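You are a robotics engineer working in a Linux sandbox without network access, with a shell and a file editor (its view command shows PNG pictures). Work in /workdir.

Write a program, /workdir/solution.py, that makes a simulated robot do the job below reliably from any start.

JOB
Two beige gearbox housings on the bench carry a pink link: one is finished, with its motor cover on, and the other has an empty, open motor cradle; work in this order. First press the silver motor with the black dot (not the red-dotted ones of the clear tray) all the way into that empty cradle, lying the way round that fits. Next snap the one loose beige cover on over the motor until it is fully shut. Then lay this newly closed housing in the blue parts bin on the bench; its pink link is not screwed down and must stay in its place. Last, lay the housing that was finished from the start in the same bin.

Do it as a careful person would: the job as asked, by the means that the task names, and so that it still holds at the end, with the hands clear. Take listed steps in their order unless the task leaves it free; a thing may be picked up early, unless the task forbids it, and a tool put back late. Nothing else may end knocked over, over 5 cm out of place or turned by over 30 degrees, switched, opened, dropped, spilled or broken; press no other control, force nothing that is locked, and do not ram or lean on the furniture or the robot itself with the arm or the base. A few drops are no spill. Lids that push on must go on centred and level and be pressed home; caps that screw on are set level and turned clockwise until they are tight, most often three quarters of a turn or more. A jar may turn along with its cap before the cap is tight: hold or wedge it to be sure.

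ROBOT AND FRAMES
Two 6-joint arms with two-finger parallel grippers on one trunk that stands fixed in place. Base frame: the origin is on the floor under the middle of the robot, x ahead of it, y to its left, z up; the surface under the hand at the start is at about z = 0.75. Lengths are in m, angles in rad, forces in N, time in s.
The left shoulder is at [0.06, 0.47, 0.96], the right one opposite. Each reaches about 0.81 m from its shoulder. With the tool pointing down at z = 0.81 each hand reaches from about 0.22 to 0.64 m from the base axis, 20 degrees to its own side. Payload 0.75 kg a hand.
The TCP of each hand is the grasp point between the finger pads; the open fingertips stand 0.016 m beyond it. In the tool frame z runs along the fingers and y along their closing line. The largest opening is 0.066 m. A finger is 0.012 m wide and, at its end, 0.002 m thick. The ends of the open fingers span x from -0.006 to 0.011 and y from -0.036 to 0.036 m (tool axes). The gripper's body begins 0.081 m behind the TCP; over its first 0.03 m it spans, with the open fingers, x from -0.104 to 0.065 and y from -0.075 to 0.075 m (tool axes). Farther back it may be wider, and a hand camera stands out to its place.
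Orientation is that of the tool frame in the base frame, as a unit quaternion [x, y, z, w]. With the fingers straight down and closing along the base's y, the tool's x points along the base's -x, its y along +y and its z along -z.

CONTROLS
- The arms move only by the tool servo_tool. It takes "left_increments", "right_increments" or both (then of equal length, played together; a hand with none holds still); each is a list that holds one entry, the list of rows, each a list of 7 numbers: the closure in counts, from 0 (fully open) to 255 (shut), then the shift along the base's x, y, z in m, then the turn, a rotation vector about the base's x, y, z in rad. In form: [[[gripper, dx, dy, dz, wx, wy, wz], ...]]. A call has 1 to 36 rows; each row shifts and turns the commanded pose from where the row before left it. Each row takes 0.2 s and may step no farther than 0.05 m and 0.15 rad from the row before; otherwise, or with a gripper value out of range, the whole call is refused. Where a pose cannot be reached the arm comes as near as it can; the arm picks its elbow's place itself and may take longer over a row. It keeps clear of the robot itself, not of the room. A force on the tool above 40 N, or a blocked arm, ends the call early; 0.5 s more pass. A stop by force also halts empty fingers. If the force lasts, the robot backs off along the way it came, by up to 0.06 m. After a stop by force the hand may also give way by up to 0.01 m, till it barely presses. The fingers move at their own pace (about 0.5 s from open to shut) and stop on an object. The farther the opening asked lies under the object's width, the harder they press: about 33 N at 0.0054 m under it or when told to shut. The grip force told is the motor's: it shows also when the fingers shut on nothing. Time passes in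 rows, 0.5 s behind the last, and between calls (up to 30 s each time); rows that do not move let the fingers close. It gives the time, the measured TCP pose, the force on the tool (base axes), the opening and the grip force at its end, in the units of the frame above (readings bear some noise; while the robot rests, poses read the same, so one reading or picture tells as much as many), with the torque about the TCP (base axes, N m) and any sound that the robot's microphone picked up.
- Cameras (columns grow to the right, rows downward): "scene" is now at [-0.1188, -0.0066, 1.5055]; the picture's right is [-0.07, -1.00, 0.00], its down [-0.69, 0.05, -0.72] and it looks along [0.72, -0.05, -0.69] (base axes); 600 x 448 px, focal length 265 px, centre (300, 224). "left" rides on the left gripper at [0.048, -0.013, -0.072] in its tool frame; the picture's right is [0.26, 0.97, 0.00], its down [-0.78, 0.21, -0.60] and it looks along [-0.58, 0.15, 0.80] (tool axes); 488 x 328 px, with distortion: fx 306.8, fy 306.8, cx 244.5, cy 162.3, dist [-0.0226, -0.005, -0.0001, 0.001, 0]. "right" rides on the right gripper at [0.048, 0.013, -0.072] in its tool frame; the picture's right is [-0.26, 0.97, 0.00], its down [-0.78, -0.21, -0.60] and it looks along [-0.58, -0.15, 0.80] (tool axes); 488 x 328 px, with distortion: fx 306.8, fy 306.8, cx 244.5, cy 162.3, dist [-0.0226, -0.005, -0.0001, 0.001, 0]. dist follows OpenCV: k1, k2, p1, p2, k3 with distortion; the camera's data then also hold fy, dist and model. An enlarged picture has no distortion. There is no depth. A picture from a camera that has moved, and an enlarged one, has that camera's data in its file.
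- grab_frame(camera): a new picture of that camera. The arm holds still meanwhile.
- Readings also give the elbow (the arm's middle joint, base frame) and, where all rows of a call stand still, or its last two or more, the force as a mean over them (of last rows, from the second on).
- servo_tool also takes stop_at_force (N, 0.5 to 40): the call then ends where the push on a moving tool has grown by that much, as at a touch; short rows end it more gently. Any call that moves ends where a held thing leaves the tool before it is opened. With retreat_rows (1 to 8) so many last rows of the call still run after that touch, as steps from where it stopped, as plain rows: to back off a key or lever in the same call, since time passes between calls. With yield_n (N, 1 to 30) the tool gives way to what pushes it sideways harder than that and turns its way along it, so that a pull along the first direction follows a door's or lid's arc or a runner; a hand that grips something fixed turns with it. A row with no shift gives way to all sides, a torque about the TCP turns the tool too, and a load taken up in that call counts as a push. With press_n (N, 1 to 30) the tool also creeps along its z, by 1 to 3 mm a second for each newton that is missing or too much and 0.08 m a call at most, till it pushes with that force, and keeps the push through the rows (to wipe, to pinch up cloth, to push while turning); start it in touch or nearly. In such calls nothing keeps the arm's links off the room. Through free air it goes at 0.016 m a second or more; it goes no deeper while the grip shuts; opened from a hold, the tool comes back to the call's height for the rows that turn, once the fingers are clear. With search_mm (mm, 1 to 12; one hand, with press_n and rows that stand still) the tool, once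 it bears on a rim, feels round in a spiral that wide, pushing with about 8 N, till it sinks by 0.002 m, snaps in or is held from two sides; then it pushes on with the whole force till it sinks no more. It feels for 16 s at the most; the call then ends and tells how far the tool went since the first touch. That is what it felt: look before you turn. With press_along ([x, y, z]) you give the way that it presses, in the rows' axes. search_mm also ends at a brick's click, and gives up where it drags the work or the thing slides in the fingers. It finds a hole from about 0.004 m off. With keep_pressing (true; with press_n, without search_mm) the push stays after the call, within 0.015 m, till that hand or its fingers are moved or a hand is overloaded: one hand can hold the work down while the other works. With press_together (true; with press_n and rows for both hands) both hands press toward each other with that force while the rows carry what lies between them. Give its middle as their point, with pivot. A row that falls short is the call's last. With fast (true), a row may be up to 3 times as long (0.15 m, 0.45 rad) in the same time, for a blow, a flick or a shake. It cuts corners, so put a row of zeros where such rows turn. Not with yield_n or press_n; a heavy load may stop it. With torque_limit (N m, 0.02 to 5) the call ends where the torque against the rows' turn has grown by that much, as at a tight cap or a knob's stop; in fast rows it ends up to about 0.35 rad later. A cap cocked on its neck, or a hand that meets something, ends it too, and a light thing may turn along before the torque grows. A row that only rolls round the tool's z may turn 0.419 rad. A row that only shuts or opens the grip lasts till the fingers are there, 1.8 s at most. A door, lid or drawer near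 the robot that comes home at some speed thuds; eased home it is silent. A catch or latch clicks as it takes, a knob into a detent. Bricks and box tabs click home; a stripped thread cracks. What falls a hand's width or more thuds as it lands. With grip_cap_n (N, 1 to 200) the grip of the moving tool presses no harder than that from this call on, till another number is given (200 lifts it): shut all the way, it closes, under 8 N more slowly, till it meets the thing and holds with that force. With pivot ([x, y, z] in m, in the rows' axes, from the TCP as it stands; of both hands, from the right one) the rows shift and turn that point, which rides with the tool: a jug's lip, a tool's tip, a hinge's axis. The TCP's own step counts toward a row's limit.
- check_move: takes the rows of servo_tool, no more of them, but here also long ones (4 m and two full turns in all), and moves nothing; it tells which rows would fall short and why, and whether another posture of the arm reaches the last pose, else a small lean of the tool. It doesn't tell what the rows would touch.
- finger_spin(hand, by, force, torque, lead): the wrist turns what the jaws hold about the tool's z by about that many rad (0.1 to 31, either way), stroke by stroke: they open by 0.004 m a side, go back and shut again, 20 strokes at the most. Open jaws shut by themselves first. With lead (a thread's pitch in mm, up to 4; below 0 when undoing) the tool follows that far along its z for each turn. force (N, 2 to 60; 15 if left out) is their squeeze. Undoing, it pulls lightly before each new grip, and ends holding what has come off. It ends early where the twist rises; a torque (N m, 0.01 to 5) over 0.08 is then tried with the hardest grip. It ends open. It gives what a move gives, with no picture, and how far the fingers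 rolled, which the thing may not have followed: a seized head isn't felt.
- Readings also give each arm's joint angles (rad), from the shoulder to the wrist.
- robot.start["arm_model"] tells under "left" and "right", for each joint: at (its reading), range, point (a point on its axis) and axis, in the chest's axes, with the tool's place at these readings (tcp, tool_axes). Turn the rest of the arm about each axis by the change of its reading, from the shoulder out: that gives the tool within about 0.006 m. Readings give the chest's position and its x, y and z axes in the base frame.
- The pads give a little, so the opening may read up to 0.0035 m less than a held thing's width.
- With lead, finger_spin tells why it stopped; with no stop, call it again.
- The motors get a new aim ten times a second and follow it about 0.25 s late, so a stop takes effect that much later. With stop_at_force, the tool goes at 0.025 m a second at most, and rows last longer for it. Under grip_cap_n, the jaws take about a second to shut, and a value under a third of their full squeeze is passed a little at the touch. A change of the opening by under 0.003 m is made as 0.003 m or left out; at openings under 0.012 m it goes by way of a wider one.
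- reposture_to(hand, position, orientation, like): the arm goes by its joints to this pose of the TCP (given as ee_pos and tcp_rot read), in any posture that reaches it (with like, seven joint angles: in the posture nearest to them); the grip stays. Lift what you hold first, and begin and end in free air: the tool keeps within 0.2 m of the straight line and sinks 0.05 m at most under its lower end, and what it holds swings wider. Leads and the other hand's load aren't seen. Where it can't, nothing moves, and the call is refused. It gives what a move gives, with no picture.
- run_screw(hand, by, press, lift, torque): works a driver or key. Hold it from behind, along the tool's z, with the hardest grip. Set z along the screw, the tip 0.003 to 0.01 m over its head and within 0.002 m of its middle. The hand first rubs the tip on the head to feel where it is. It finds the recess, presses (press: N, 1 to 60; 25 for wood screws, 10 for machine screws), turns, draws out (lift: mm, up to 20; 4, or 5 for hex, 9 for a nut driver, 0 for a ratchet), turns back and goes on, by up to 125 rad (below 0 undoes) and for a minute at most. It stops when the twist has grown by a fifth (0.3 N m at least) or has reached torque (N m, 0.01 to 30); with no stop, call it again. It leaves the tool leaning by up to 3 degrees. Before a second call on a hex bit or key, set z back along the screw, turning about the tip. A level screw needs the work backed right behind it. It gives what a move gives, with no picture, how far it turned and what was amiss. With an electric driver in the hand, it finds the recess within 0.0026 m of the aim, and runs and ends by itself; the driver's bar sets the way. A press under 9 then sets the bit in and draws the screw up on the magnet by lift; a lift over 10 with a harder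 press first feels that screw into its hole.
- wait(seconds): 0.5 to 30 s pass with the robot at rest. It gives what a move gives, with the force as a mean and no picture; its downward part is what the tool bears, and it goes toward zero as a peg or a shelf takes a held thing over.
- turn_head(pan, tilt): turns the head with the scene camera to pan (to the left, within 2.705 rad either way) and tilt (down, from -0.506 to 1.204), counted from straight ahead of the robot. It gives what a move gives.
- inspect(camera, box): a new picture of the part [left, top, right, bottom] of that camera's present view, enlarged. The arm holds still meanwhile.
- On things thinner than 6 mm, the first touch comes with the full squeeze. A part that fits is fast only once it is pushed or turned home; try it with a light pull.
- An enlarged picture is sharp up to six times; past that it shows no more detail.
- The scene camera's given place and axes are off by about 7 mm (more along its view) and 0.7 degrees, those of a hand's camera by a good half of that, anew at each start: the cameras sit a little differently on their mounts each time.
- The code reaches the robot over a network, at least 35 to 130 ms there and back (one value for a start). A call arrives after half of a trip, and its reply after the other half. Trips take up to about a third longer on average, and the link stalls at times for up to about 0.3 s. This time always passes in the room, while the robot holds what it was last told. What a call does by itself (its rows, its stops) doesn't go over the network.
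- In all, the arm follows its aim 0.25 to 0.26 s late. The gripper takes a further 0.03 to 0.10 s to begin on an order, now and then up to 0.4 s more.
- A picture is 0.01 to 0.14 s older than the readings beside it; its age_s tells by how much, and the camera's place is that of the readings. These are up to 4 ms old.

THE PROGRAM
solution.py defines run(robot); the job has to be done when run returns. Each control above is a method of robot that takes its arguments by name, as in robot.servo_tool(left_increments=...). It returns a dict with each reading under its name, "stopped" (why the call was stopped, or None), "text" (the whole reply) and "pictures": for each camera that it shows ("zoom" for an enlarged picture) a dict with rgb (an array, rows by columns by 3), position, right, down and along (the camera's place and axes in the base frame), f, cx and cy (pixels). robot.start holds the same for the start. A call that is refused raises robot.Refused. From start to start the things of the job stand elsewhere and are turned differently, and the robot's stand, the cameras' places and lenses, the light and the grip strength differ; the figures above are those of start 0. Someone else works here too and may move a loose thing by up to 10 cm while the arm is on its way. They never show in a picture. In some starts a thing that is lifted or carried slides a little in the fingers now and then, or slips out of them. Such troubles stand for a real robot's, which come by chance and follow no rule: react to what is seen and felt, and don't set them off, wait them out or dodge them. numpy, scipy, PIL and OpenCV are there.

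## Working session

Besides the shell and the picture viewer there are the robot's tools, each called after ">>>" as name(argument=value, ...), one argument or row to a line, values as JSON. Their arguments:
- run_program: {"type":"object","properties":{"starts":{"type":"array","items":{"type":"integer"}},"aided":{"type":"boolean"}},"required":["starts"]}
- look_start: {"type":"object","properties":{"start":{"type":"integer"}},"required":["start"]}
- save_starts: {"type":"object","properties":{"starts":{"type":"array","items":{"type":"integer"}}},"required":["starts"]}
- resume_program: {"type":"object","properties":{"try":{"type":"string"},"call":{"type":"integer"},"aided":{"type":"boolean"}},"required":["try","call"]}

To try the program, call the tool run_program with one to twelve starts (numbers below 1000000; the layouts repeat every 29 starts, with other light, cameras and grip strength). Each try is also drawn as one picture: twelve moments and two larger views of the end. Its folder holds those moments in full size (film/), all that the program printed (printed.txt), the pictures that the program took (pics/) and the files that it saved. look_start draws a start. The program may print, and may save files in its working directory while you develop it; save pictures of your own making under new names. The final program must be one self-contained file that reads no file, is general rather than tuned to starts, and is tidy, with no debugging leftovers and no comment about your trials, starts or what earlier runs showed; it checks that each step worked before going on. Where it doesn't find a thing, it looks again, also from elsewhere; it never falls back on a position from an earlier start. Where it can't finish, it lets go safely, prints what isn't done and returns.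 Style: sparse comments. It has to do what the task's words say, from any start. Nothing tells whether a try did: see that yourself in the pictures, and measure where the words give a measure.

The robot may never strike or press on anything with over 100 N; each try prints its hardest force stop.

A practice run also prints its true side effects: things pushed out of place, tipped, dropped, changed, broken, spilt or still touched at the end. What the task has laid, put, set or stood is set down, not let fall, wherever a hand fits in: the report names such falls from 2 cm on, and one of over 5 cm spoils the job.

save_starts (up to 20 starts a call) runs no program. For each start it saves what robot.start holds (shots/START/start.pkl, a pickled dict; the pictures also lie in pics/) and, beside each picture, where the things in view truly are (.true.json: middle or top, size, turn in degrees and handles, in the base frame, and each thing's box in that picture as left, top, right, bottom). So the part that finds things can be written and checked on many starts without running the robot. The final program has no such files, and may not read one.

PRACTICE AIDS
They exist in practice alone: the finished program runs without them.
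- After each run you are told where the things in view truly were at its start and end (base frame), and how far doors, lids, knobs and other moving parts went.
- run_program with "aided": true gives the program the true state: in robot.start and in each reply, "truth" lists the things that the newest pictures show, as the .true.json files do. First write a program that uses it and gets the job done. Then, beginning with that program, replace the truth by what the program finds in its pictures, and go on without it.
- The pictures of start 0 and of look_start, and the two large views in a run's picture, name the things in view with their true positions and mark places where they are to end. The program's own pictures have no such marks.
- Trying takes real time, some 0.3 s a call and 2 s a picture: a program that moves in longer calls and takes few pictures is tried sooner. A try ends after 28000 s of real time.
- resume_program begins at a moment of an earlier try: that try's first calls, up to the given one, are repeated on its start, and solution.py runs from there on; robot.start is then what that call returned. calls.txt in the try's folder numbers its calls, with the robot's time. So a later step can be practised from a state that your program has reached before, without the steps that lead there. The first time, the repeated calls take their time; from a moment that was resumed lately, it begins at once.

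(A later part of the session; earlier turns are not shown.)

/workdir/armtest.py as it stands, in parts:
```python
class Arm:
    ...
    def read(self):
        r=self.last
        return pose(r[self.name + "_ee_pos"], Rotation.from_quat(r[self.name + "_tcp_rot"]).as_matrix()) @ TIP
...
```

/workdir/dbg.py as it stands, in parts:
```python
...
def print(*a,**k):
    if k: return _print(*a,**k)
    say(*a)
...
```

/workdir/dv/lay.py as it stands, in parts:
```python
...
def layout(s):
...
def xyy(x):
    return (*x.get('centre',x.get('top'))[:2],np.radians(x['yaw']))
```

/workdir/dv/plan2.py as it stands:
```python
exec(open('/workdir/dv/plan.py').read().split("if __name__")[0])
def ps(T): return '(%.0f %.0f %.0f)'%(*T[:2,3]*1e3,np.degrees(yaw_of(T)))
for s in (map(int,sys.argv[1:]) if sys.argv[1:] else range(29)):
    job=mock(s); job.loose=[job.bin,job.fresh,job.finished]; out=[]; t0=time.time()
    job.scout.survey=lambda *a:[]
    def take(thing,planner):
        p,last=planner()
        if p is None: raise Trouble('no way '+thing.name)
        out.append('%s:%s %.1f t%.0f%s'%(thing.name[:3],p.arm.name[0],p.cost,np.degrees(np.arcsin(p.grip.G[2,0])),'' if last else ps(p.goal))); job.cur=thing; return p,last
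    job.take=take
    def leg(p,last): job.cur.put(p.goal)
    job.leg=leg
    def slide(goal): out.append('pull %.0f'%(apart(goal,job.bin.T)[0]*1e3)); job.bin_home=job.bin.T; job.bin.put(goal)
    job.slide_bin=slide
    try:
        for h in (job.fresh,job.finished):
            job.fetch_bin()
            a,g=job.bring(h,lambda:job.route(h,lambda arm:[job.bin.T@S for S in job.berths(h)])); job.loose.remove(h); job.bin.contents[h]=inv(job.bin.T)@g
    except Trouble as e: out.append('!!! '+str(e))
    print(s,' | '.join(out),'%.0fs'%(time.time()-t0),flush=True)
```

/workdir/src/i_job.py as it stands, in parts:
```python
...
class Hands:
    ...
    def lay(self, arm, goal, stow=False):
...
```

```bash
cd /workdir && cat src/f_things.py src/b_kin.py && sed -n 1,103p src/a_geom.py && (time python3 dv/plan2.py) 2>&1 | tail -40
```

```text
# ---------------------------------------------------------------- things, and the ways to hold them

TILTS = np.radians([0, 7, -7, 14, -14, 20, -20, 25, -25])
STEEP = np.radians([32, -32, 40, -40])


class Box:
    def __init__(self, T, bounds):
        corners = box_corners(*bounds)
        self.T, self.corners = T, apply(T, corners)
        self.inward = inv(T @ pose(corners.mean(0)))
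        self.half = np.ptp(corners, axis=0) / 2

    def gap(self, points):
        return (np.abs(apply(self.inward, points)) - self.half).max(1).min()


class Grip:
    """The hand's pose in a thing's frame; width, opening and release are the fingers' gaps, in mm."""

    def __init__(self, point, closing, tilt, gaps, cost, lean, makeshift):
        self.G = pose(np.array(point) * MM, rz(closing - np.pi / 2) @ rx(lean) @ ry(tilt) @ DOWN)
        self.width, self.opening, self.release = np.array(gaps) * MM
        self.cost, self.makeshift = cost + (tilt / (0.2 if tilt > 0 else 0.14)) ** 2, makeshift


def grips(point, closing, gaps, cost=0.0, leans=(0.0,), tilts=TILTS, makeshift=False, poor_view=0.0):
    """A makeshift grip only moves the thing to a better place. poor_view: the cost of having the camera on the thing's +y side."""
    return [Grip(point, closing + flip, tilt, gaps, cost + extra, lean, makeshift)
            for flip, extra in ((0, poor_view), (np.pi, 0)) for tilt in tilts for lean in leans]


class Thing:
    def __init__(self, name, model, bounds, holds, force=25):
        self.name, self.model, self.bounds, self.grips, self.force = name, model, bounds, holds, force
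        self.T = self.charted = self.witness = None
        self.seen, self.spurned = {}, []
        self.skin = np.vstack([box_corners(np.linspace(*bounds[0], 6), np.linspace(*bounds[1], 9), bounds[2])])

    def put(self, T, charted=False):
        self.T, self.charted, self.witness, self.seen = T, T if charted else None, None, {}

    def boxes(self, T=None):
        return [Box(self.T if T is None else T, self.bounds)]

    def distrust(self, arm, grip):
        """The added cost of a grip that is like those that have failed."""
        return sum(max(0, 5 - 6 * apart(other.G, grip.G)[1]) for hand, other in self.spurned if hand is arm)


class Bin(Thing):
    def __init__(self):
        x, y = BIN_HALF
        walls = [((s * (x - 1.5), 0), 0) for s in (-1, 1)] + [((0, s * (y - 1.5)), np.pi / 2) for s in (-1, 1)]
        super().__init__("blue bin", BIN, ((-x, x), (-y, y), (0, BIN_RIM)),
                         [g for p, closing in walls for g in grips((*p, BIN_RIM - 16), closing, (BIN_WALL, 30, 24))], 8)
        self.contents = {}

    def covers(self, T):
        return np.all(np.abs((inv(self.T) @ T)[:2, 3]) < BIN_HALF * MM)

    def boxes(self, T=None):
        (x, y), z, T = BIN_HALF, (0, BIN_RIM), self.T if T is None else T
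        walls = [Box(T, bounds) for s in (-1, 1) for bounds in
                 (((s * x, s * (x - BIN_WALL)), (-y, y), z), ((-x, x), (s * y, s * (y - BIN_WALL)), z))]
        return walls + [Box(T @ place, thing.bounds) for thing, place in self.contents.items()]


class Part(Thing):
    """A thing that snaps into its seat on the housing when fingertips, span mm apart, push on its top."""

    def __init__(self, name, model, bounds, holds, seat, span):
        super().__init__(name, model, bounds, holds)
        self.seat, self.pushes = seat, grips((0, 0, bounds[2][1]), 0, (span, span, span), poor_view=1.5)


def new_motor():
    return Part("motor", MOTOR, ((-10, 10), (-20, 16), (0, 15)),
                [g for tilt in TILTS for g in grips((0, 0, 6.4 + 3 * abs(tilt)), 0, (20, 32, 23), tilts=[tilt])]
                + grips((0, 0, 6.4), 0, (20, 32, 26), 6, leans=(0.2, -0.2), makeshift=True)
                + grips((0, 0, 5), 0, (20, 32, 26), tilts=STEEP, makeshift=True)
                + grips((0, -2, 4), np.pi / 2, (35, 48, 46), 14, tilts=np.r_[TILTS[3:], STEEP], makeshift=True), MOTOR_SEAT, 6)


def new_cover():
    return Part("cover", COVER, ((-27.5, 27.5), (-19.5, 17.6), (0, 12.5)),
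                grips((0, -7, 6.5), 0, (52, 64, 59), poor_view=8)
                + grips((0, -7, 7), 0, (52, 64, 59), tilts=STEEP, makeshift=True)
                + grips((0, -1, 7), np.pi / 2, (36, 48, 46), 8, tilts=np.r_[TILTS, STEEP], makeshift=True), COVER_SEAT, 26)


def new_housing(name, model):
    by_gearbox = [g for tilt in np.r_[TILTS, STEEP] for g in grips(
        (10, -39, 13.5 + 5 * abs(np.sin(tilt))), np.pi / 2, (41, 50, 48), 6, tilts=[tilt], makeshift=abs(tilt) > 0.3)]
    return Thing(name, model, ((-26, 31.5), (-60, 60), (0, 22.3)), grips((0, -11, 4.5), 0, (52, 64, 57)) + by_gearbox)


# ---------------------------------------------------------------- arm kinematics, for the point between the fingertips

SIDE = {"right": 1, "left": -1}
TIP = pose((2.5 * MM, 0, 16 * MM))
UPPER_ARM, FOREARM, WRIST, ELBOW_BEND = 0.30594, 0.3, 0.2, 0.1974
LOWEST = np.array([-3.05, -1.81, 0.035, -3.05, -1.83, -3.05])
HIGHEST = np.array([3.05, 1.2217, 3.1, 3.05, 2.199, 3.05])
DOWN = np.diag([-1.0, 1.0, -1.0])


def shoulder(side):
    return np.array([0.06, -0.47 * side, 0.96])


def forward(q, side):
    a, b = q[1] + ELBOW_BEND, q[1] + q[2]
    swing = rz(side * q[0])
    wrist = shoulder(side) + swing @ [UPPER_ARM * np.sin(a) + FOREARM * np.sin(b), 0,
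                                      UPPER_ARM * np.cos(a) + FOREARM * np.cos(b)]
    R = swing @ ry(b) @ rz(side * q[3]) @ ry(q[4]) @ rz(side * q[5])
    return pose(wrist + WRIST * R[:, 2], R) @ TIP


def inverse(T, side):
    """Joint angles for a pose; the arm is stretched towards one that is too far."""
    R = T[:3, :3]
    d = T[:3, 3] - R @ (TIP[:3, 3] + UP * WRIST) - shoulder(side)
    swing = np.arctan2(d[1], d[0])
    bend = np.arccos(np.clip((d @ d - UPPER_ARM ** 2 - FOREARM ** 2) / (2 * UPPER_ARM * FOREARM), -1, 1))
    a = np.arctan2(np.hypot(d[0], d[1]), d[2]) - np.arctan2(FOREARM * np.sin(bend), UPPER_ARM + FOREARM * np.cos(bend))
    M = (rz(swing) @ ry(a + bend)).T @ R
    return np.array([side * swing, a - ELBOW_BEND, bend + ELBOW_BEND, side * np.arctan2(M[1, 2], M[0, 2]),
                     np.arccos(np.clip(M[2, 2], -1, 1)), side * np.arctan2(M[2, 1], -M[2, 0])])


def jacobian(q, side):
    T = forward(q, side)
    return np.column_stack([forward(q + d, side)[:3, 3] - T[:3, 3] for d in np.eye(6) * 1e-5]) / 1e-5


def leeway(q):
    """How far, in rad, a posture stays from the joints' limits and from a stretched elbow or wrist."""
    return min((q - LOWEST).min(), (HIGHEST - q).min(), q[2] - ELBOW_BEND - 0.32, q[4] - 0.25)


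def blend(A, B, t):
    return pose(A[:3, 3] + t * (B - A)[:3, 3], rot(t * rotvec(B[:3, :3] @ A[:3, :3].T)) @ A[:3, :3])


def apart(A, B):
    return norm((B - A)[:3, 3]), norm(rotvec(B[:3, :3] @ A[:3, :3].T))
import contextlib
import copy
import functools
import itertools

import cv2
import numpy as np
from scipy.optimize import least_squares
from scipy.spatial.transform import Rotation

MM = 0.001
BENCH = 0.75
UP = np.array([0.0, 0.0, 1.0])


class Trouble(Exception):
    pass


class Overload(Trouble):
    pass


# ---------------------------------------------------------------- poses

def rot(v):
    return cv2.Rodrigues(np.asarray(v, float))[0]


def rotvec(R):
    return Rotation.from_matrix(R[:3, :3]).as_rotvec()


def rx(a):
    c, s = np.cos(a), np.sin(a)
    return np.array([[1, 0, 0], [0, c, -s], [0, s, c]])


def ry(a):
    c, s = np.cos(a), np.sin(a)
    return np.array([[c, 0, s], [0, 1, 0], [-s, 0, c]])


def rz(a):
    c, s = np.cos(a), np.sin(a)
    return np.array([[c, -s, 0], [s, c, 0], [0, 0, 1]])


def pose(p=(0, 0, 0), R=None):
    T = np.eye(4)
    T[:3, 3] = p
    if R is not None:
        T[:3, :3] = R
    return T


def inv(T):
    return pose(-T[:3, :3].T @ T[:3, 3], T[:3, :3].T)


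def apply(T, X):
    return np.asarray(X, float) @ T[:3, :3].T + T[:3, 3]


def shifted(T, d):
    return pose(T[:3, 3] + d, T[:3, :3])


def raised(T, h):
    return shifted(T, UP * h)


def lying(x, y, yaw):
    return pose((x, y, BENCH), rz(yaw))


def yaw_of(T):
    return np.arctan2(T[1, 0] - T[0, 1], T[0, 0] + T[1, 1])


def tilt_of(T):
    return np.arccos(np.clip(T[2, 2], -1, 1))


def levelled(T):
    return lying(T[0, 3], T[1, 3], yaw_of(T))


def norm(v):
    return float(np.linalg.norm(v))


def wrap(a):
    return (a + np.pi) % (2 * np.pi) - np.pi


def frame(x, y, z):
    u, _, v = np.linalg.svd(np.column_stack([x, y, z]))
    return u @ v


def box_corners(x, y, z):
    return np.array(list(itertools.product(x, y, z)), float) * MM
0 pull 120 | hou:r 6.8 t0(290 -50 90) | hou:l 5.6 t-7 | fin:l 7.6 t7 16s
1 hou:r 2.9 t0(370 -200 30) | pull 165 | hou:r 2.1 t7 | fin:l 3.3 t0 20s
2 pull 150 | hou:l 7.8 t14 | fin:l 4.4 t7 4s
3 hou:r 3.3 t0(330 -200 -120) | pull 120 | hou:r 2.0 t7 | fin:r 7.7 t14 10s
4 hou:r 3.7 t0(370 -150 90) | pull 195 | hou:r 3.0 t7 | fin:l 2.5 t0 19s
5 pull 195 | hou:r 3.4 t-7 | fin:l 3.5 t0 4s
6 pull 180 | hou:r 3.2 t7 | fin:l 2.5 t0 4s
7 hou:r 3.3 t0(330 -200 90) | pull 165 | hou:r 2.0 t0 | fin:l 6.4 t14 19s
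8 pull 165 | hou:r 1.5 t0 | fin:l 14.8 t20 13s
9 pull 150 | hou:l 2.2 t0 | fin:l 4.3 t0 4s
10 hou:r 10.4 t14(290 -200 180) | pull 165 | hou:r 1.8 t0 | fin:l 6.4 t14 17s
11 pull 165 | hou:r 6.9 t14 | fin:l 3.9 t7 5s
12 pull 90 | hou:l 5.1 t14 | fin:l 9.6 t20 9s
13 pull 135 | hou:r 2.2 t0 | fin:l 11.2 t0(290 100 30) | fin:r 10.2 t14 22s
14 pull 135 | hou:r 5.2 t7 | fin:l 3.7 t0 4s
15 pull 180 | hou:r 2.6 t7 | fin:l 3.2 t0 4s
16 pull 90 | hou:r 9.9 t0(290 -100 0) | hou:l 9.0 t14 | fin:l 5.9 t0 11s
17 pull 195 | hou:r 2.0 t7 | fin:l 5.8 t14 4s
18 pull 105 | hou:r 2.5 t7 | fin:l 10.3 t0(290 100 0) | fin:r 8.2 t14 15s
19 hou:r 2.5 t0(290 -150 90) | pull 165 | hou:r 2.2 t0 | fin:l 7.0 t0 20s
20 hou:r 4.5 t0(330 -200 -60) | pull 195 | hou:r 2.2 t7 | fin:l 6.0 t7 18s
21 pull 60 | hou:r 2.8 t7 | fin:r 11.7 t20 12s
22 hou:r 11.0 t14(290 -200 -120) | pull 120 | hou:r 2.0 t0 | fin:l 12.7 t0(330 200 150) | fin:l 12.0 t20 24s
23 fin:l 8.9 t0(290 200 30) | pull 165 | hou:r 2.2 t0 | fin:l 5.2 t7 28s
24 hou:r 3.8 t0(370 -150 180) | pull 165 | hou:r 3.0 t7 | fin:l 6.1 t0 24s
25 hou:r 8.5 t-7(290 50 150) | pull 195 | hou:r 3.8 t-7 | fin:r 8.7 t14 6s
26 pull 120 | hou:r 5.1 t0(290 -50 60) | hou:l 3.9 t-7 | fin:l 4.7 t0 12s
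27 pull 165 | hou:r 8.4 t14 | fin:l 3.0 t0 4s
28 pull 90 | hou:r 2.9 t7 | fin:r 9.1 t14 14s

real	6m6.088s
user	6m3.958s
sys	0m0.147s
```

```bash
cd /workdir && cat src/h_survey.py; cat dv/lay.py; cat dev.py | head -40; grep -n "" runs/043_start83/log.txt | tail -60 | cut -c1-200
```

```text
# ---------------------------------------------------------------- finding things on the bench

CELL = 2 * MM
CELLS = np.dstack(np.meshgrid(np.arange(0.14, 0.8, CELL), np.arange(-0.5, 0.56, CELL), [BENCH + 0.008], indexing="ij"))
ALL_ROUND = np.radians(np.arange(0, 360, 8))
BEIGE_LEVELS = (0.24, 0.14, 0.07)  # glare bleaches beige almost to white
SLAB = box_corners((50, 153), (-700, 700), (870, 880))
LINK = np.array([(x, y, 17.5) for x, y in ((10.8, 15.5), (12.5, 14.5), (12.5, 16.5), (14.5, 15.5), (17, 10.3), (20.5, 8.7),
                                           (24.5, 9.7), (27.5, 13), (28.3, 17), (22, 22.3), (18, 20.5), (29.2, 23))]) * MM


def disc(radius):
    return cv2.getStructuringElement(cv2.MORPH_ELLIPSE, (2 * radius + 1,) * 2)


def tints(rgb):
    """How strongly beige each pixel is, and masks of the pink and the blue ones."""
    hue, strength, value = cv2.split(cv2.cvtColor(np.ascontiguousarray(rgb, np.float32), cv2.COLOR_RGB2HSV))
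    lit = value > 0.12
    return (strength * (lit & (hue > 20) & (hue < 66)), lit & ((hue > 330) | (hue < 10)) & (strength > 0.3),
            lit & (hue > 205) & (hue < 245) & (strength > 0.42))


def search(view, model, T, span, turns, firm):
    coarse = model is BIN
    reaches = (8, 5, 3, 2, 1.5) if coarse else (4, 2.5, 1.5, 0.9, 0.6, 0.5)
    starts = [T] + seek(view, model, T, span, turns, 4 if len(turns) > 10 else 3, 3 if coarse else 1)
    return max((fit([view], model, S, reaches, firm) for S in starts), key=lambda f: f.score)


def hunt(view, model, T, span, turns, firm):
    """Searches again round the best fit for as long as that is poor and gets better."""
    found = search(view, model, T, span, turns, firm)
    for _ in range(3):
        again = found if found.score > 0.7 else search(view, model, found.T, min(span, 0.02), (-0.07, 0, 0.07), firm)
        if again.score <= found.score:
            break
        found = again
    if found.score < 0.7 and model is COVER:
        return max(found, hunt(view, model.bleached(), T, span, turns, firm), key=lambda f: f.score)
    return found


class Chart:
    """The bench from above, as one view shows it."""

    def __init__(self, view):
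        uv = view.project(CELLS)
        rgb = sample(view.rgb, uv)
        self.seen = view.shows(uv)
        self.beige, self.pink, self.blue = (m * self.seen for m in tints(rgb))
        self.grey = np.clip(100 * rgb.mean(2), 0, 255).astype(np.uint8)
        ground = np.maximum(cv2.medianBlur(self.grey, 31), 55).astype(np.float32)
        odd = (np.abs(self.grey / ground - 1) > 0.25) | (np.ptp(rgb, axis=2) > 0.2 * rgb.max(2))
        odd = cv2.morphologyEx((odd & self.seen).astype(np.uint8), cv2.MORPH_CLOSE, disc(2))
        self.odd = cv2.morphologyEx(odd, cv2.MORPH_OPEN, disc(2)) > 0

    def blobs(self, mask, least, most):
        """Middles and cells of the patches with an area between least and most, in square mm."""
        n, labels, stats, _ = cv2.connectedComponentsWithStats(mask.astype(np.uint8))
        return [(CELLS[labels == k].mean(0), labels == k) for k in range(1, n) if least < 4 * stats[k, 4] < most]

    def specks(self, taken):
        """Small patches that are darker or brighter than all round them, strongest and nearest first."""
        spots = 0
        for fill, hat in ((0, cv2.MORPH_BLACKHAT), (255, cv2.MORPH_TOPHAT)):
            grey = cv2.medianBlur(np.where(taken, np.uint8(fill), self.grey), 3)
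            depth = np.min([cv2.morphologyEx(grey, hat, shape) for shape in (disc(11), np.ones((1, 27)), np.ones((27, 1)))], axis=0)
            spots += np.maximum(depth.astype(np.float32) - 12, 0) * ~taken
        spots = cv2.GaussianBlur(spots, (0, 0), 3.5)
        peaks = (spots == cv2.dilate(spots, disc(9))) & (spots > 1.5) & (CELLS[..., 0] < 0.62)
        return list(CELLS[peaks][np.argsort(-(spots * (0.7 - CELLS[..., 0]))[peaks])])

    def places(self, model):
        """Where a thing of this kind may lie, likeliest first."""
        beige, pale, palest = (cv2.morphologyEx(((self.beige > least) | self.pink).astype(np.uint8), cv2.MORPH_CLOSE, disc(1)) > 0
                               for least in BEIGE_LEVELS)
        if model is MOTOR:
            return self.specks(cv2.dilate((beige | self.blue | ~self.seen).astype(np.uint8), disc(2)) > 0)
        if model is BIN:
            places = [p - (0.03, 0, 0) for p, _ in self.blobs(self.blue, 12000, 90000)]
        elif model is COVER:
            places = [p for mask in (pale, palest, beige, self.odd & ~self.blue) for p, cells in self.blobs(mask, 600, 4200)
                      if (palest & ~self.pink)[cells].mean() > 0.3]
        else:
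            around = cv2.blur((pale & ~self.pink).astype(np.float32), (25, 25))
            edge = cv2.dilate((~self.seen).astype(np.uint8), disc(3)) > 0
            places = [p for p, cells in self.blobs(cv2.dilate(self.pink.astype(np.uint8), disc(2)), 150, 1200)
                      if around[cells].mean() > 0.2]
            places += [p for p, cells in self.blobs(pale, 1500, 12000)
                       if self.pink[cells].mean() < 0.3 and (cells.sum() > 1000 or edge[cells].any() and p[0] < 0.3)]
        places = [p for k, p in enumerate(places) if all(norm(p - q) > 0.02 for q in places[:k])]
        return sorted(places, key=lambda p: norm(p - (0.3, 0, BENCH)))

    def patch(self, corners, margin):
        mask = np.zeros(self.odd.shape, np.uint8)
        outline = cv2.convexHull(((corners[:, :2] - CELLS[0, 0, :2]) / CELL)[:, ::-1].round().astype(np.int32))
        cv2.fillConvexPoly(mask, outline, 1)
        cv2.polylines(mask, [outline], True, 1, max(1, int(2 * margin / CELL)))
        return mask > 0

    def bare(self, corners, margin, besides):
        """Whether the bench is seen to be empty there, but for the given boxes."""
        taken = (self.odd | ~self.seen) & self.patch(corners, margin)
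        for box in besides if taken.any() else ():
            taken &= ~self.patch(box.corners, 0.02)
        return taken.sum() < 10


def reddish(view, X):
    """The share of the points that look red or pink; None where too few of them are in view."""
    colours = view.colour(X)
    return tints(colours[None])[1].mean() if len(colours) > len(X) / 3 else None


def marked_right(view, thing, T):
    """The motor's dot is not red, and a housing has its pink link."""
    if thing.model is MOTOR:
        return (reddish(view, apply(T, arc(0, 4.08, 15, 1.5) * MM)) or 0) < 0.5
    share = reddish(view, apply(T, LINK)) if thing.model in (HOUSING_OPEN, HOUSING_SHUT, HOUSING_BASE) else None
    return share is None or share > 0.3


def mistaken(view, model, found):
    """Whether what was found is the other housing, or a cover that sits on a housing."""
    reaches, firm = (1.5, 0.9, 0.6), (1, 1, 1, 0.01, 0.01, 0.01)
    if model is COVER:
        return fit([view], HOUSING_BASE, found.T @ inv(COVER_SEAT), reaches, firm).score > 0.45
    rival = {HOUSING_OPEN: HOUSING_SHUT, HOUSING_SHUT: HOUSING_OPEN}.get(model)
    return rival is not None and fit([view], rival, found.T, reaches, firm).score > found.score


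class Scout:
    def __init__(self, rig):
        self.rig = rig
        self.chart = self.camera = self.white = self.pan = None

    def aim(self, pan, tilt):
        self.rig.call("turn_head", pan=pan, tilt=tilt)
        view = View(self.rig.robot.grab_frame(camera="scene")["pictures"]["scene"])
        self.camera, self.pan = Camera(view.T, view.f, view.c, view.size), pan

    def look(self, points, margin):
        view = View(self.rig.enlarged("scene", self.camera, points, margin, 6), white=self.white)
        self.white = view.white
        return view.without([SLAB])

    def overview(self):
        view = self.look(box_corners((190, 740), (-400, 480), [750]), 0)
        self.chart = Chart(view)
        return view

    def glance(self, thing):
        """The pose of a thing near its known place, which an arm may partly hide."""
        found = search(self.look(apply(thing.T, thing.model.hull), 0.04), thing.model, levelled(thing.T), 0.03, [0],
                       (20, 20, 0.3, 0.01, 0.01, 0.1))
        if found.score < 0.25:
            raise Trouble(f"the {thing.name} is not where it was")
        return found.T

    def identify(self, thing, view, eye, others, radius):
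        """Looks closely at the places where the thing may lie, within radius of where it was last known."""
        hulls = [apply(other.T, other.model.hull) for other in others]
        places = Chart(view.without(hulls, 2 * MM)).places(thing.model)[:8]
        if thing.T is not None:
            places = sorted((p for p in places if norm(p - thing.T[:3, 3]) < radius), key=lambda p: norm(p - thing.T[:3, 3]))
        big = thing.model is BIN
        for place in places:
            close = eye.look(place[None], 0.19 if big else 0.08).without(hulls)
            found = hunt(close, thing.model, lying(*place[:2], 0), 0.05 if big else 0.04, ALL_ROUND[:23 if big else None],
                         (30, 30, 30, 0.02, 0.02, 0.5))
            good = found.score > (0.45 if big else 0.62) and found.count > 120
            if good and marked_right(close, thing, found.T) and not mistaken(close, thing.model, found):
                middle = apply(found.T, thing.model.centre)
                T = shifted(found.T, close.on_level(close.project(middle), BENCH + thing.model.centre[2]) - middle)
                flipped = big and thing.T is not None and T[:2, 0] @ thing.T[:2, 0] < 0
                thing.put(levelled(T @ pose(R=rz(np.pi * flipped))), charted=eye is self)
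                return True
        return False

    def outlooks(self):
        """Views of the bench, and who took them: the head as usual, the head turned, then the hands."""
        for arm in self.rig.arms:
            arm.park()
        if self.pan != 0.05:
            self.aim(0.05, 0.7)
        yield self.overview(), self
        for pan in (0.5, -0.4):
            self.aim(pan, 0.62)
            yield self.look(box_corners((190, 800), (-500, 560), [750]), 0), self
        for x, turn in ((0.33, np.pi), (0.28, 0)):
            for arm in self.rig.arms:
                arm.spread(OPEN)
                for y in (0.27, 0.1):
                    arm.travel(pose((x, -y * arm.side, BENCH + 0.14), rz(turn) @ DOWN))
                    yield arm.look().without([SLAB]), arm
                arm.park()

    def survey(self, things):
        """Finds the things, first those that still lie where they were; returns those not found."""
        missing, found = list(things), []
        for view, eye in self.outlooks():
            for radius, thing in list(itertools.product((0.06, np.inf), missing)):
                if thing in missing and (thing.T is not None or radius > 1) and self.identify(thing, view, eye, found, radius):
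                    missing.remove(thing)
                    found.append(thing)
            if not missing:
                break
        return missing
import json,numpy as np
def layout(s):
    t=[]
    for c in ('scene','left','right'):
        t+=json.load(open(f'/workdir/shots/{s}/pics/000_{c}.true.json'))['things']
    d={}
    for x in t:
        n=x['name']
        if n=='motor cover' and x['centre'][2]>0.76: continue
        if n=='pin bin' and 'top' in x and n in d: continue
        d[n]=x
    return d
def xyy(x):
    return (*x.get('centre',x.get('top'))[:2],np.radians(x['yaw']))
import glob,json,pickle,time,sys
for f in sorted(glob.glob('/workdir/src/*.py')): exec(compile(open(f).read(),f,'exec'))
from mont import mont
np.set_printoptions(precision=2,suppress=True,linewidth=200)
def loadpic(f):
    p=json.load(open(f[:-4]+'.json')); p['rgb']=cv2.imread(f)[:,:,::-1].copy(); return p
exec(open('/workdir/devdraw.py').read())
200: 429.1 identify blue bin True (428.9 -127.0 750.0 | 89.4 t0.0) v110 BIN 0.98/337 
201: 429.1 identify finished housing True (397.1 54.5 750.0 | -10.7 t0.0) v111 HOUSING_SHUT 0.92/515 HOUSING_OPEN 0.54/533 
202: 429.1 identify housing with the loose link True (367.0 196.2 750.0 | 119.9 t0.0) v112 HOUSING_SHUT 0.93/443 HOUSING_OPEN 0.51/461 
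203: 429.1 fetch_bin DONE cpu 2.8
204: 429.1 glance (427.6 -125.8 749.9 | 89.2 t0.6) v113 BIN 0.79/337 
205: 429.1 detour housing  none 
206: 429.1 route housing  none last=True 
207: 429.1 take TROUBLE there is no way to move the housing with the loose link v113 BIN 0.79/337
208: 429.1 stow_fresh TROUBLE there is no way to move the housing with the loose link v113 BIN 0.79/337
209: 429.1 there is no way to move the housing with the loose link
210: 429.1 identify blue bin True (428.9 -127.0 750.0 | 89.4 t0.0) v115 BIN 0.97/337 
211: 429.1 identify finished housing True (397.2 54.5 750.0 | -10.7 t0.0) v116 HOUSING_SHUT 0.91/515 HOUSING_OPEN 0.53/533 
212: 429.1 identify housing with the loose link True (367.0 196.3 750.0 | 119.9 t0.0) v117 HOUSING_SHUT 0.92/443 HOUSING_OPEN 0.50/461 
213: 429.1 recover DONE 
214: 429.1 identify blue bin True (428.9 -127.0 750.0 | 89.4 t0.0) v119 BIN 0.98/337 
215: 429.1 identify finished housing True (397.1 54.5 750.0 | -10.7 t0.0) v120 HOUSING_SHUT 0.91/515 HOUSING_OPEN 0.52/533 
216: 429.1 identify housing with the loose link True (367.0 196.3 750.0 | 119.9 t0.0) v121 HOUSING_SHUT 0.91/443 HOUSING_OPEN 0.51/461 
217: 429.1 fetch_bin DONE cpu 2.5
218: 429.1 glance (427.6 -125.8 750.0 | 89.2 t0.6) v122 BIN 0.79/337 
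219: 429.1 detour housing  none 
220: 429.1 route housing  none last=True 
221: 429.1 take TROUBLE there is no way to move the housing with the loose link v122 BIN 0.79/337
222: 429.1 stow_fresh TROUBLE there is no way to move the housing with the loose link v122 BIN 0.79/337
223: 429.1 there is no way to move the housing with the loose link
224: 429.1 identify blue bin True (428.9 -126.9 750.0 | 89.4 t0.0) v124 BIN 0.97/337 
225: 429.1 identify finished housing True (397.1 54.4 750.0 | -10.7 t0.0) v125 HOUSING_SHUT 0.90/515 HOUSING_OPEN 0.52/533 
226: 429.1 identify housing with the loose link True (367.0 196.2 750.0 | 119.9 t0.0) v126 HOUSING_SHUT 0.93/443 HOUSING_OPEN 0.51/461 
227: 429.1 recover DONE 
228: 429.1 identify blue bin True (428.9 -127.0 750.0 | 89.4 t0.0) v128 BIN 0.97/337 
229: 429.1 identify finished housing True (397.1 54.4 750.0 | -10.7 t0.0) v129 HOUSING_SHUT 0.90/515 HOUSING_OPEN 0.53/533 
230: 429.1 identify housing with the loose link True (367.0 196.3 750.0 | 119.9 t0.0) v130 HOUSING_SHUT 0.93/443 HOUSING_OPEN 0.51/461 
231: 429.1 fetch_bin DONE cpu 2.7
232: 429.1 glance (427.6 -125.8 749.9 | 89.2 t0.6) v131 BIN 0.80/337 
233: 429.1 detour housing  none 
234: 429.1 route housing  none last=True 
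235: 429.1 take TROUBLE there is no way to move the housing with the loose link v131 BIN 0.80/337
236: 429.1 stow_fresh TROUBLE there is no way to move the housing with the loose link v131 BIN 0.80/337
237: 429.1 there is no way to move the housing with the loose link
238: 429.1 identify blue bin True (428.9 -127.0 750.0 | 89.4 t0.0) v133 BIN 0.97/337 
239: 429.1 identify finished housing True (397.2 54.5 750.0 | -10.7 t0.0) v134 HOUSING_SHUT 0.91/515 HOUSING_OPEN 0.54/533 
240: 429.1 identify housing with the loose link True (367.0 196.3 750.0 | 119.9 t0.0) v135 HOUSING_SHUT 0.93/443 HOUSING_OPEN 0.51/461 
241: 429.1 recover DONE 
242: 429.1 identify blue bin True (428.9 -127.0 750.0 | 89.4 t0.0) v137 BIN 0.97/337 
243: 429.1 identify finished housing True (397.1 54.5 750.0 | -10.7 t0.0) v138 HOUSING_SHUT 0.92/515 HOUSING_OPEN 0.54/533 
244: 429.1 identify housing with the loose link True (367.0 196.3 750.0 | 120.0 t0.0) v139 HOUSING_SHUT 0.92/443 HOUSING_OPEN 0.51/461 
245: 429.1 fetch_bin DONE cpu 3.4
246: 429.1 glance (427.6 -125.8 750.0 | 89.2 t0.6) v140 BIN 0.79/337 
247: 429.1 detour housing  none 
248: 429.1 route housing  none last=True 
249: 429.1 take TROUBLE there is no way to move the housing with the loose link v140 BIN 0.79/337
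250: 429.1 stow_fresh TROUBLE there is no way to move the housing with the loose link v140 BIN 0.79/337
251: 429.1 there is no way to move the housing with the loose link
252: 507.8 sight right blue bin (426.8 -123.7 750.0 | 89.2 t0.0) v141 BIN 1.00/53 
253: 511.3 sight right blue bin (427.2 -123.4 750.0 | 89.2 t0.0) v142 BIN 1.00/50 
254: 517.6 take blue bin width 0.003 hold (0.3 98.0 60.0 | 176.9 t7.1) 
255: 526.6 let_go 0.0237 z 810.8 
256: 528.4 sight right blue bin (622.8 -117.5 750.0 | 90.6 t0.0) v143 BIN 1.00/48 
257: 528.4 slide_bin (622.2 -121.5 750.0 | 90.1 t0.0) -> (622.8 -117.5 750.0 | 90.6 t0.0) 
258: 535.2 return_bin DONE 
259: 535.2 Not done: lay the newly closed housing in the bin; lay the finished housing in the bin; put the bin back and draw the hands away
```

```bash
cd /workdir && grep -n "" runs/043_start83/log.txt | sed -n 1,200p | grep -E "detour|route|improve|lay|DONE|TROUBLE|identify" | cut -c1-190; python3 - <<'E'
exec(open('/workdir/dv/lay.py').read())
for s in range(29):
    d=layout(s)
    f=lambda k:'(%4.0f %4.0f %4.0f)'%(xyy(d[k])[0]*1e3,xyy(d[k])[1]*1e3,np.degrees(xyy(d[k])[2]))
    print(s,'bin',f('pin bin'),'fresh',f('housing with a loose link'),'fin',f('closed motor housing'),'mot',f('black-dotted motor'),'cov',f('motor cover'))
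print(list(d))
E
```

```text
1:  10.0 identify blue bin True (625.6 -123.1 750.0 | 90.1 t0.0) v6 BIN 0.98/338 
2:  10.0 identify housing with the loose link True (339.7 -136.5 750.0 | 58.1 t0.0) v8 HOUSING_OPEN 0.92/531 HOUSING_SHUT 0.57/513 
3:  10.0 identify finished housing True (397.1 54.5 750.0 | -10.6 t0.0) v9 HOUSING_SHUT 0.93/515 HOUSING_OPEN 0.55/533 
4:  10.0 identify cover True (471.7 -11.5 750.0 | 90.2 t0.0) v10 COVER 0.81/343 HOUSING_BASE 0.03/236 
5:  10.0 identify motor True (462.2 -79.6 750.0 | -117.5 t0.0) v12 MOTOR 0.86/284 cpu 2.2
16:  74.4 route motor right cost 3.6 tilt 7 mk 0 w20 -> (300.7 -126.5 761.7 | 58.3 t8.0) last=True 
30: 130.7 seat_motor TROUBLE the motor sits too deep in the fingers v25 MOTOR 0.88/195 HOUSING_OPEN 0.86/227
33: 150.6 lay right (370.0 -50.0 750.0 | -120.0 t0.0) 
34: 155.6 identify blue bin True (625.6 -123.1 750.0 | 90.1 t0.0) v27 BIN 0.98/338 
35: 155.6 identify housing with the loose link True (339.7 -136.5 750.0 | 58.1 t0.0) v28 HOUSING_OPEN 0.93/531 HOUSING_SHUT 0.59/513 
36: 155.6 identify finished housing True (397.1 54.4 750.0 | -10.7 t0.0) v29 HOUSING_SHUT 0.91/515 HOUSING_OPEN 0.53/533 
37: 155.6 identify cover True (471.7 -11.5 750.0 | 90.1 t0.0) v30 COVER 0.81/343 HOUSING_BASE 0.03/236 
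38: 155.6 identify motor True (368.5 -50.0 750.0 | -118.6 t0.0) v31 MOTOR 0.89/301 
39: 155.6 recover DONE cpu 4.2
40: 155.6 route motor right cost 2.2 tilt -7 mk 0 w20 -> (299.7 -127.0 761.4 | 58.1 t8.0) last=True 
72: 218.8 seat_motor DONE cpu 2.1
73: 218.8 detour cover left cost 24.9 tilt 20 mk 0 w52 -> (330.0 150.0 750.0 | 150.0 t0.0) cpu 2.0
74: 218.8 route cover right cost 20.2 tilt -20 mk 0 w52 -> (294.7 -106.2 760.2 | 57.8 t0.0) last=True cpu 2.1
98: 270.5 snap_cover DONE cpu 4.9
99: 275.9 identify blue bin True (625.6 -123.1 750.0 | 90.1 t0.0) v49 BIN 0.98/338 
100: 275.9 identify housing with the loose link True (330.0 -130.8 750.0 | 58.1 t0.0) v50 HOUSING_SHUT 0.90/512 HOUSING_OPEN 0.56/530 
101: 275.9 identify finished housing True (397.2 54.4 750.0 | -10.7 t0.0) v51 HOUSING_SHUT 0.92/515 HOUSING_OPEN 0.54/533 
102: 275.9 detour housing  left cost 34.0 tilt 25 mk 0 w52 -> (370.0 200.0 750.0 | 120.0 t0.0) 
103: 275.9 detour housing  left cost 34.0 tilt 25 mk 0 w52 -> (370.0 200.0 750.0 | 120.0 t0.0) 
108: 300.8 fetch_bin TROUBLE the left arm stopped: stopped in row 8 (left hand): the held thing left the tool; the commanded pose is now the measured one v53 HOUSING_SHUT 0.95/356
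109: 300.8 stow_fresh TROUBLE the left arm stopped: stopped in row 8 (left hand): the held thing left the tool; the commanded pose is now the measured one v53 HOUSING_SHUT 0.95/356
112: 309.0 identify blue bin True (625.6 -123.1 750.0 | 90.1 t0.0) v55 BIN 0.99/338 
113: 309.0 identify housing with the loose link True (333.9 -100.0 750.0 | 69.2 t0.0) v56 HOUSING_SHUT 0.92/444 HOUSING_OPEN 0.54/462 
114: 309.0 identify finished housing True (397.2 54.5 750.0 | -10.6 t0.0) v57 HOUSING_SHUT 0.92/515 HOUSING_OPEN 0.54/533 
115: 309.0 recover DONE cpu 2.5
116: 309.0 identify blue bin True (625.6 -123.1 750.0 | 90.1 t0.0) v59 BIN 0.98/338 
117: 309.0 identify housing with the loose link True (333.9 -100.0 750.0 | 69.2 t0.0) v60 HOUSING_SHUT 0.92/444 HOUSING_OPEN 0.53/462 
118: 309.0 identify finished housing True (397.1 54.5 750.0 | -10.6 t0.0) v61 HOUSING_SHUT 0.93/515 HOUSING_OPEN 0.54/533 
119: 309.0 detour housing  left cost 34.3 tilt -20 mk 0 w52 -> (370.0 200.0 750.0 | 120.0 t0.0) 
120: 309.0 detour housing  left cost 34.3 tilt -20 mk 0 w52 -> (370.0 200.0 750.0 | 120.0 t0.0) 
126: 377.2 lay left (370.0 200.0 750.0 | 120.0 t0.0) 
133: 420.8 fetch_bin DONE cpu 6.5
135: 420.8 detour housing  none 
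136: 420.8 route housing  none last=True 
137: 420.8 take TROUBLE there is no way to move the housing with the loose link v68 BIN 0.54/337
138: 420.8 stow_fresh TROUBLE there is no way to move the housing with the loose link v68 BIN 0.54/337
140: 429.1 identify blue bin True (428.9 -127.0 750.0 | 89.4 t0.0) v70 BIN 0.98/337 
141: 429.1 identify finished housing True (397.2 54.4 750.0 | -10.7 t0.0) v71 HOUSING_SHUT 0.90/515 HOUSING_OPEN 0.52/533 
142: 429.1 identify housing with the loose link True (367.0 196.2 750.0 | 119.9 t0.0) v72 HOUSING_SHUT 0.92/443 HOUSING_OPEN 0.51/461 
143: 429.1 recover DONE cpu 2.0
144: 429.1 identify blue bin True (428.9 -127.0 750.0 | 89.4 t0.0) v74 BIN 0.97/337 
145: 429.1 identify finished housing True (397.2 54.4 750.0 | -10.7 t0.0) v75 HOUSING_SHUT 0.91/515 HOUSING_OPEN 0.53/533 
146: 429.1 identify housing with the loose link True (367.0 196.3 750.0 | 119.9 t0.0) v76 HOUSING_SHUT 0.93/443 HOUSING_OPEN 0.52/461 
147: 429.1 fetch_bin DONE cpu 3.0
149: 429.1 detour housing  none 
150: 429.1 route housing  none last=True 
151: 429.1 take TROUBLE there is no way to move the housing with the loose link v77 BIN 0.79/337
152: 429.1 stow_fresh TROUBLE there is no way to move the housing with the loose link v77 BIN 0.79/337
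154: 429.1 identify blue bin True (428.9 -127.0 750.0 | 89.4 t0.0) v79 BIN 0.98/337 
155: 429.1 identify finished housing True (397.1 54.5 750.0 | -10.7 t0.0) v80 HOUSING_SHUT 0.90/515 HOUSING_OPEN 0.52/533 
156: 429.1 identify housing with the loose link True (367.0 196.3 750.0 | 119.9 t0.0) v81 HOUSING_SHUT 0.92/443 HOUSING_OPEN 0.51/461 
157: 429.1 recover DONE 
158: 429.1 identify blue bin True (428.9 -127.0 750.0 | 89.4 t0.0) v83 BIN 0.98/337 
159: 429.1 identify finished housing True (397.2 54.5 750.0 | -10.7 t0.0) v84 HOUSING_SHUT 0.91/515 HOUSING_OPEN 0.53/533 
160: 429.1 identify housing with the loose link True (367.0 196.3 750.0 | 119.9 t0.0) v85 HOUSING_SHUT 0.92/443 HOUSING_OPEN 0.51/461 
161: 429.1 fetch_bin DONE cpu 3.0
163: 429.1 detour housing  none 
164: 429.1 route housing  none last=True 
165: 429.1 take TROUBLE there is no way to move the housing with the loose link v86 BIN 0.79/337
166: 429.1 stow_fresh TROUBLE there is no way to move the housing with the loose link v86 BIN 0.79/337
168: 429.1 identify blue bin True (428.9 -127.0 750.0 | 89.4 t0.0) v88 BIN 0.97/337 
169: 429.1 identify finished housing True (397.2 54.4 750.0 | -10.7 t0.0) v89 HOUSING_SHUT 0.91/515 HOUSING_OPEN 0.52/533 
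170: 429.1 identify housing with the loose link True (367.0 196.3 750.0 | 119.9 t0.0) v90 HOUSING_SHUT 0.92/443 HOUSING_OPEN 0.51/461 
171: 429.1 recover DONE cpu 2.1
172: 429.1 identify blue bin True (428.9 -127.0 750.0 | 89.4 t0.0) v92 BIN 0.97/337 
173: 429.1 identify finished housing True (397.2 54.5 750.0 | -10.7 t0.0) v93 HOUSING_SHUT 0.90/515 HOUSING_OPEN 0.52/533 
174: 429.1 identify housing with the loose link True (367.0 196.3 750.0 | 119.9 t0.0) v94 HOUSING_SHUT 0.93/443 HOUSING_OPEN 0.51/461 
175: 429.1 fetch_bin DONE cpu 3.2
177: 429.1 detour housing  none 
178: 429.1 route housing  none last=True 
179: 429.1 take TROUBLE there is no way to move the housing with the loose link v95 BIN 0.79/337
180: 429.1 stow_fresh TROUBLE there is no way to move the housing with the loose link v95 BIN 0.79/337
182: 429.1 identify blue bin True (428.9 -127.0 750.0 | 89.4 t0.0) v97 BIN 0.97/337 
183: 429.1 identify finished housing True (397.2 54.4 750.0 | -10.7 t0.0) v98 HOUSING_SHUT 0.91/515 HOUSING_OPEN 0.53/533 
184: 429.1 identify housing with the loose link True (367.0 196.2 750.0 | 119.9 t0.0) v99 HOUSING_SHUT 0.93/443 HOUSING_OPEN 0.52/461 
185: 429.1 recover DONE cpu 2.2
186: 429.1 identify blue bin True (428.9 -127.0 750.0 | 89.4 t0.0) v101 BIN 0.98/337 
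187: 429.1 identify finished housing True (397.2 54.5 750.0 | -10.7 t0.0) v102 HOUSING_SHUT 0.91/515 HOUSING_OPEN 0.53/533 
188: 429.1 identify housing with the loose link True (367.0 196.3 750.0 | 119.9 t0.0) v103 HOUSING_SHUT 0.92/443 HOUSING_OPEN 0.50/461 
189: 429.1 fetch_bin DONE cpu 2.7
191: 429.1 detour housing  none 
192: 429.1 route housing  none last=True 
193: 429.1 take TROUBLE there is no way to move the housing with the loose link v104 BIN 0.79/337
194: 429.1 stow_fresh TROUBLE there is no way to move the housing with the loose link v104 BIN 0.79/337
196: 429.1 identify blue bin True (428.9 -127.0 750.0 | 89.4 t0.0) v106 BIN 0.98/337 
197: 429.1 identify finished housing True (397.1 54.4 750.0 | -10.7 t0.0) v107 HOUSING_SHUT 0.90/515 HOUSING_OPEN 0.52/533 
198: 429.1 identify housing with the loose link True (367.0 196.3 750.0 | 119.9 t0.0) v108 HOUSING_SHUT 0.92/443 HOUSING_OPEN 0.52/461 
199: 429.1 recover DONE cpu 2.1
200: 429.1 identify blue bin True (428.9 -127.0 750.0 | 89.4 t0.0) v110 BIN 0.98/337 
0 bin ( 619   84   -8) fresh ( 330 -137  120) fin ( 340  121  122) mot ( 434  -24 -151) cov ( 470  100   90)
1 bin ( 520  -10   90) fresh ( 366 -139    1) fin ( 316  220  -80) mot ( 249  -78  157) cov ( 370  100   90)
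2 bin ( 570   89  -87) fresh ( 264 -122  163) fin ( 258  227 -110) mot ( 374   51 -110) cov ( 420  150   90)
3 bin ( 570  -60   90) fresh ( 348 -165  -11) fin ( 292   73   27) mot ( 428  -84 -148) cov ( 420   50   90)
4 bin ( 575   35   11) fresh ( 362  -93  116) fin ( 391  292   76) mot ( 357   87  142) cov ( 420  100   90)
5 bin ( 555   52 -169) fresh ( 262 -172 -132) fin ( 278  245  -62) mot ( 321   16   16) cov ( 420  100   90)
6 bin ( 542   18  178) fresh ( 282 -254  -19) fin ( 342  238   96) mot ( 231  -66 -134) cov ( 370   50   90)
7 bin ( 520  -10   90) fresh ( 287 -102   54) fin ( 285  276 -167) mot ( 309    7  110) cov ( 370  100   90)
8 bin ( 570  -60   90) fresh ( 328 -223  130) fin ( 283  198  -27) mot ( 290 -114    8) cov ( 420   50   90)
9 bin ( 572   73  174) fresh ( 255  -31 -160) fin ( 409  352  136) mot ( 449    1   86) cov ( 420  150   90)
10 bin ( 520  -10   90) fresh ( 225 -126  174) fin ( 310  316 -145) mot ( 284  -31  -57) cov ( 370  100   90)
11 bin ( 571   67  176) fresh ( 383 -237  173) fin ( 288  271 -126) mot ( 433  -57   68) cov ( 420  100   90)
12 bin ( 526   79  -10) fresh ( 296  -83   44) fin ( 239  301 -161) mot ( 282   95   47) cov ( 370  150   90)
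13 bin ( 570  -60   90) fresh ( 278 -206  128) fin ( 309  141  150) mot ( 373 -120  -75) cov ( 420   50   90)
14 bin ( 573   22  179) fresh ( 288  -80   18) fin ( 344  238  -97) mot ( 406  -51  -70) cov ( 420  100   90)
15 bin ( 577   -3    5) fresh ( 287 -162   77) fin ( 324  194 -106) mot ( 447 -157  -34) cov ( 420   50   90)
16 bin ( 533   79 -105) fresh ( 346 -151   27) fin ( 277  187 -155) mot ( 268    8 -152) cov ( 370  100   90)
17 bin ( 570  -10   90) fresh ( 323 -201 -121) fin ( 360  301  151) mot ( 361  115 -140) cov ( 420  100   90)
18 bin ( 570  -60   90) fresh ( 303 -189  -65) fin ( 322  256    3) mot ( 341   13   52) cov ( 420   50   90)
19 bin ( 517   -6   86) fresh ( 287 -118  100) fin ( 257  264  160) mot ( 383  -65  -10) cov ( 370   50   90)
20 bin ( 570  -10   90) fresh ( 282  -25   30) fin ( 329  171  175) mot ( 408   42  116) cov ( 420  100   90)
21 bin ( 520  -60   90) fresh ( 275 -138  171) fin ( 308  105  179) mot ( 280  -28   80) cov ( 370   50   90)
22 bin ( 520  -60   90) fresh ( 235 -152 -169) fin ( 335  187 -100) mot ( 320   82  -92) cov ( 370   50   90)
23 bin ( 520  -10   90) fresh ( 267 -153   75) fin ( 236  202   11) mot ( 308  -14  116) cov ( 370  100   90)
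24 bin ( 520   40   90) fresh ( 334  -91  173) fin ( 301  362  -26) mot ( 330   86  -75) cov ( 370  150   90)
25 bin ( 620 -110   90) fresh ( 337 -122   58) fin ( 398   65  -11) mot ( 456  -67 -118) cov ( 470    0   90)
26 bin ( 574   83  168) fresh ( 358 -111   99) fin ( 318  217 -135) mot ( 442    4  -68) cov ( 420  150   90)
27 bin ( 563   77  -91) fresh ( 377 -185 -140) fin ( 400  320   95) mot ( 367  -21  -44) cov ( 420  150   90)
28 bin ( 570  -60   90) fresh ( 296 -113  -67) fin ( 319   54   -2) mot ( 379   14   -3) cov ( 420   50   90)
['black-dotted motor', 'motor cradle of the housing with a loose link', 'housing with a loose link', 'pin bin', 'closed motor housing', 'crank link', 'reject dish', 'motor cover', 'washer-head screw', 'toy motor', 'marker pen']
```

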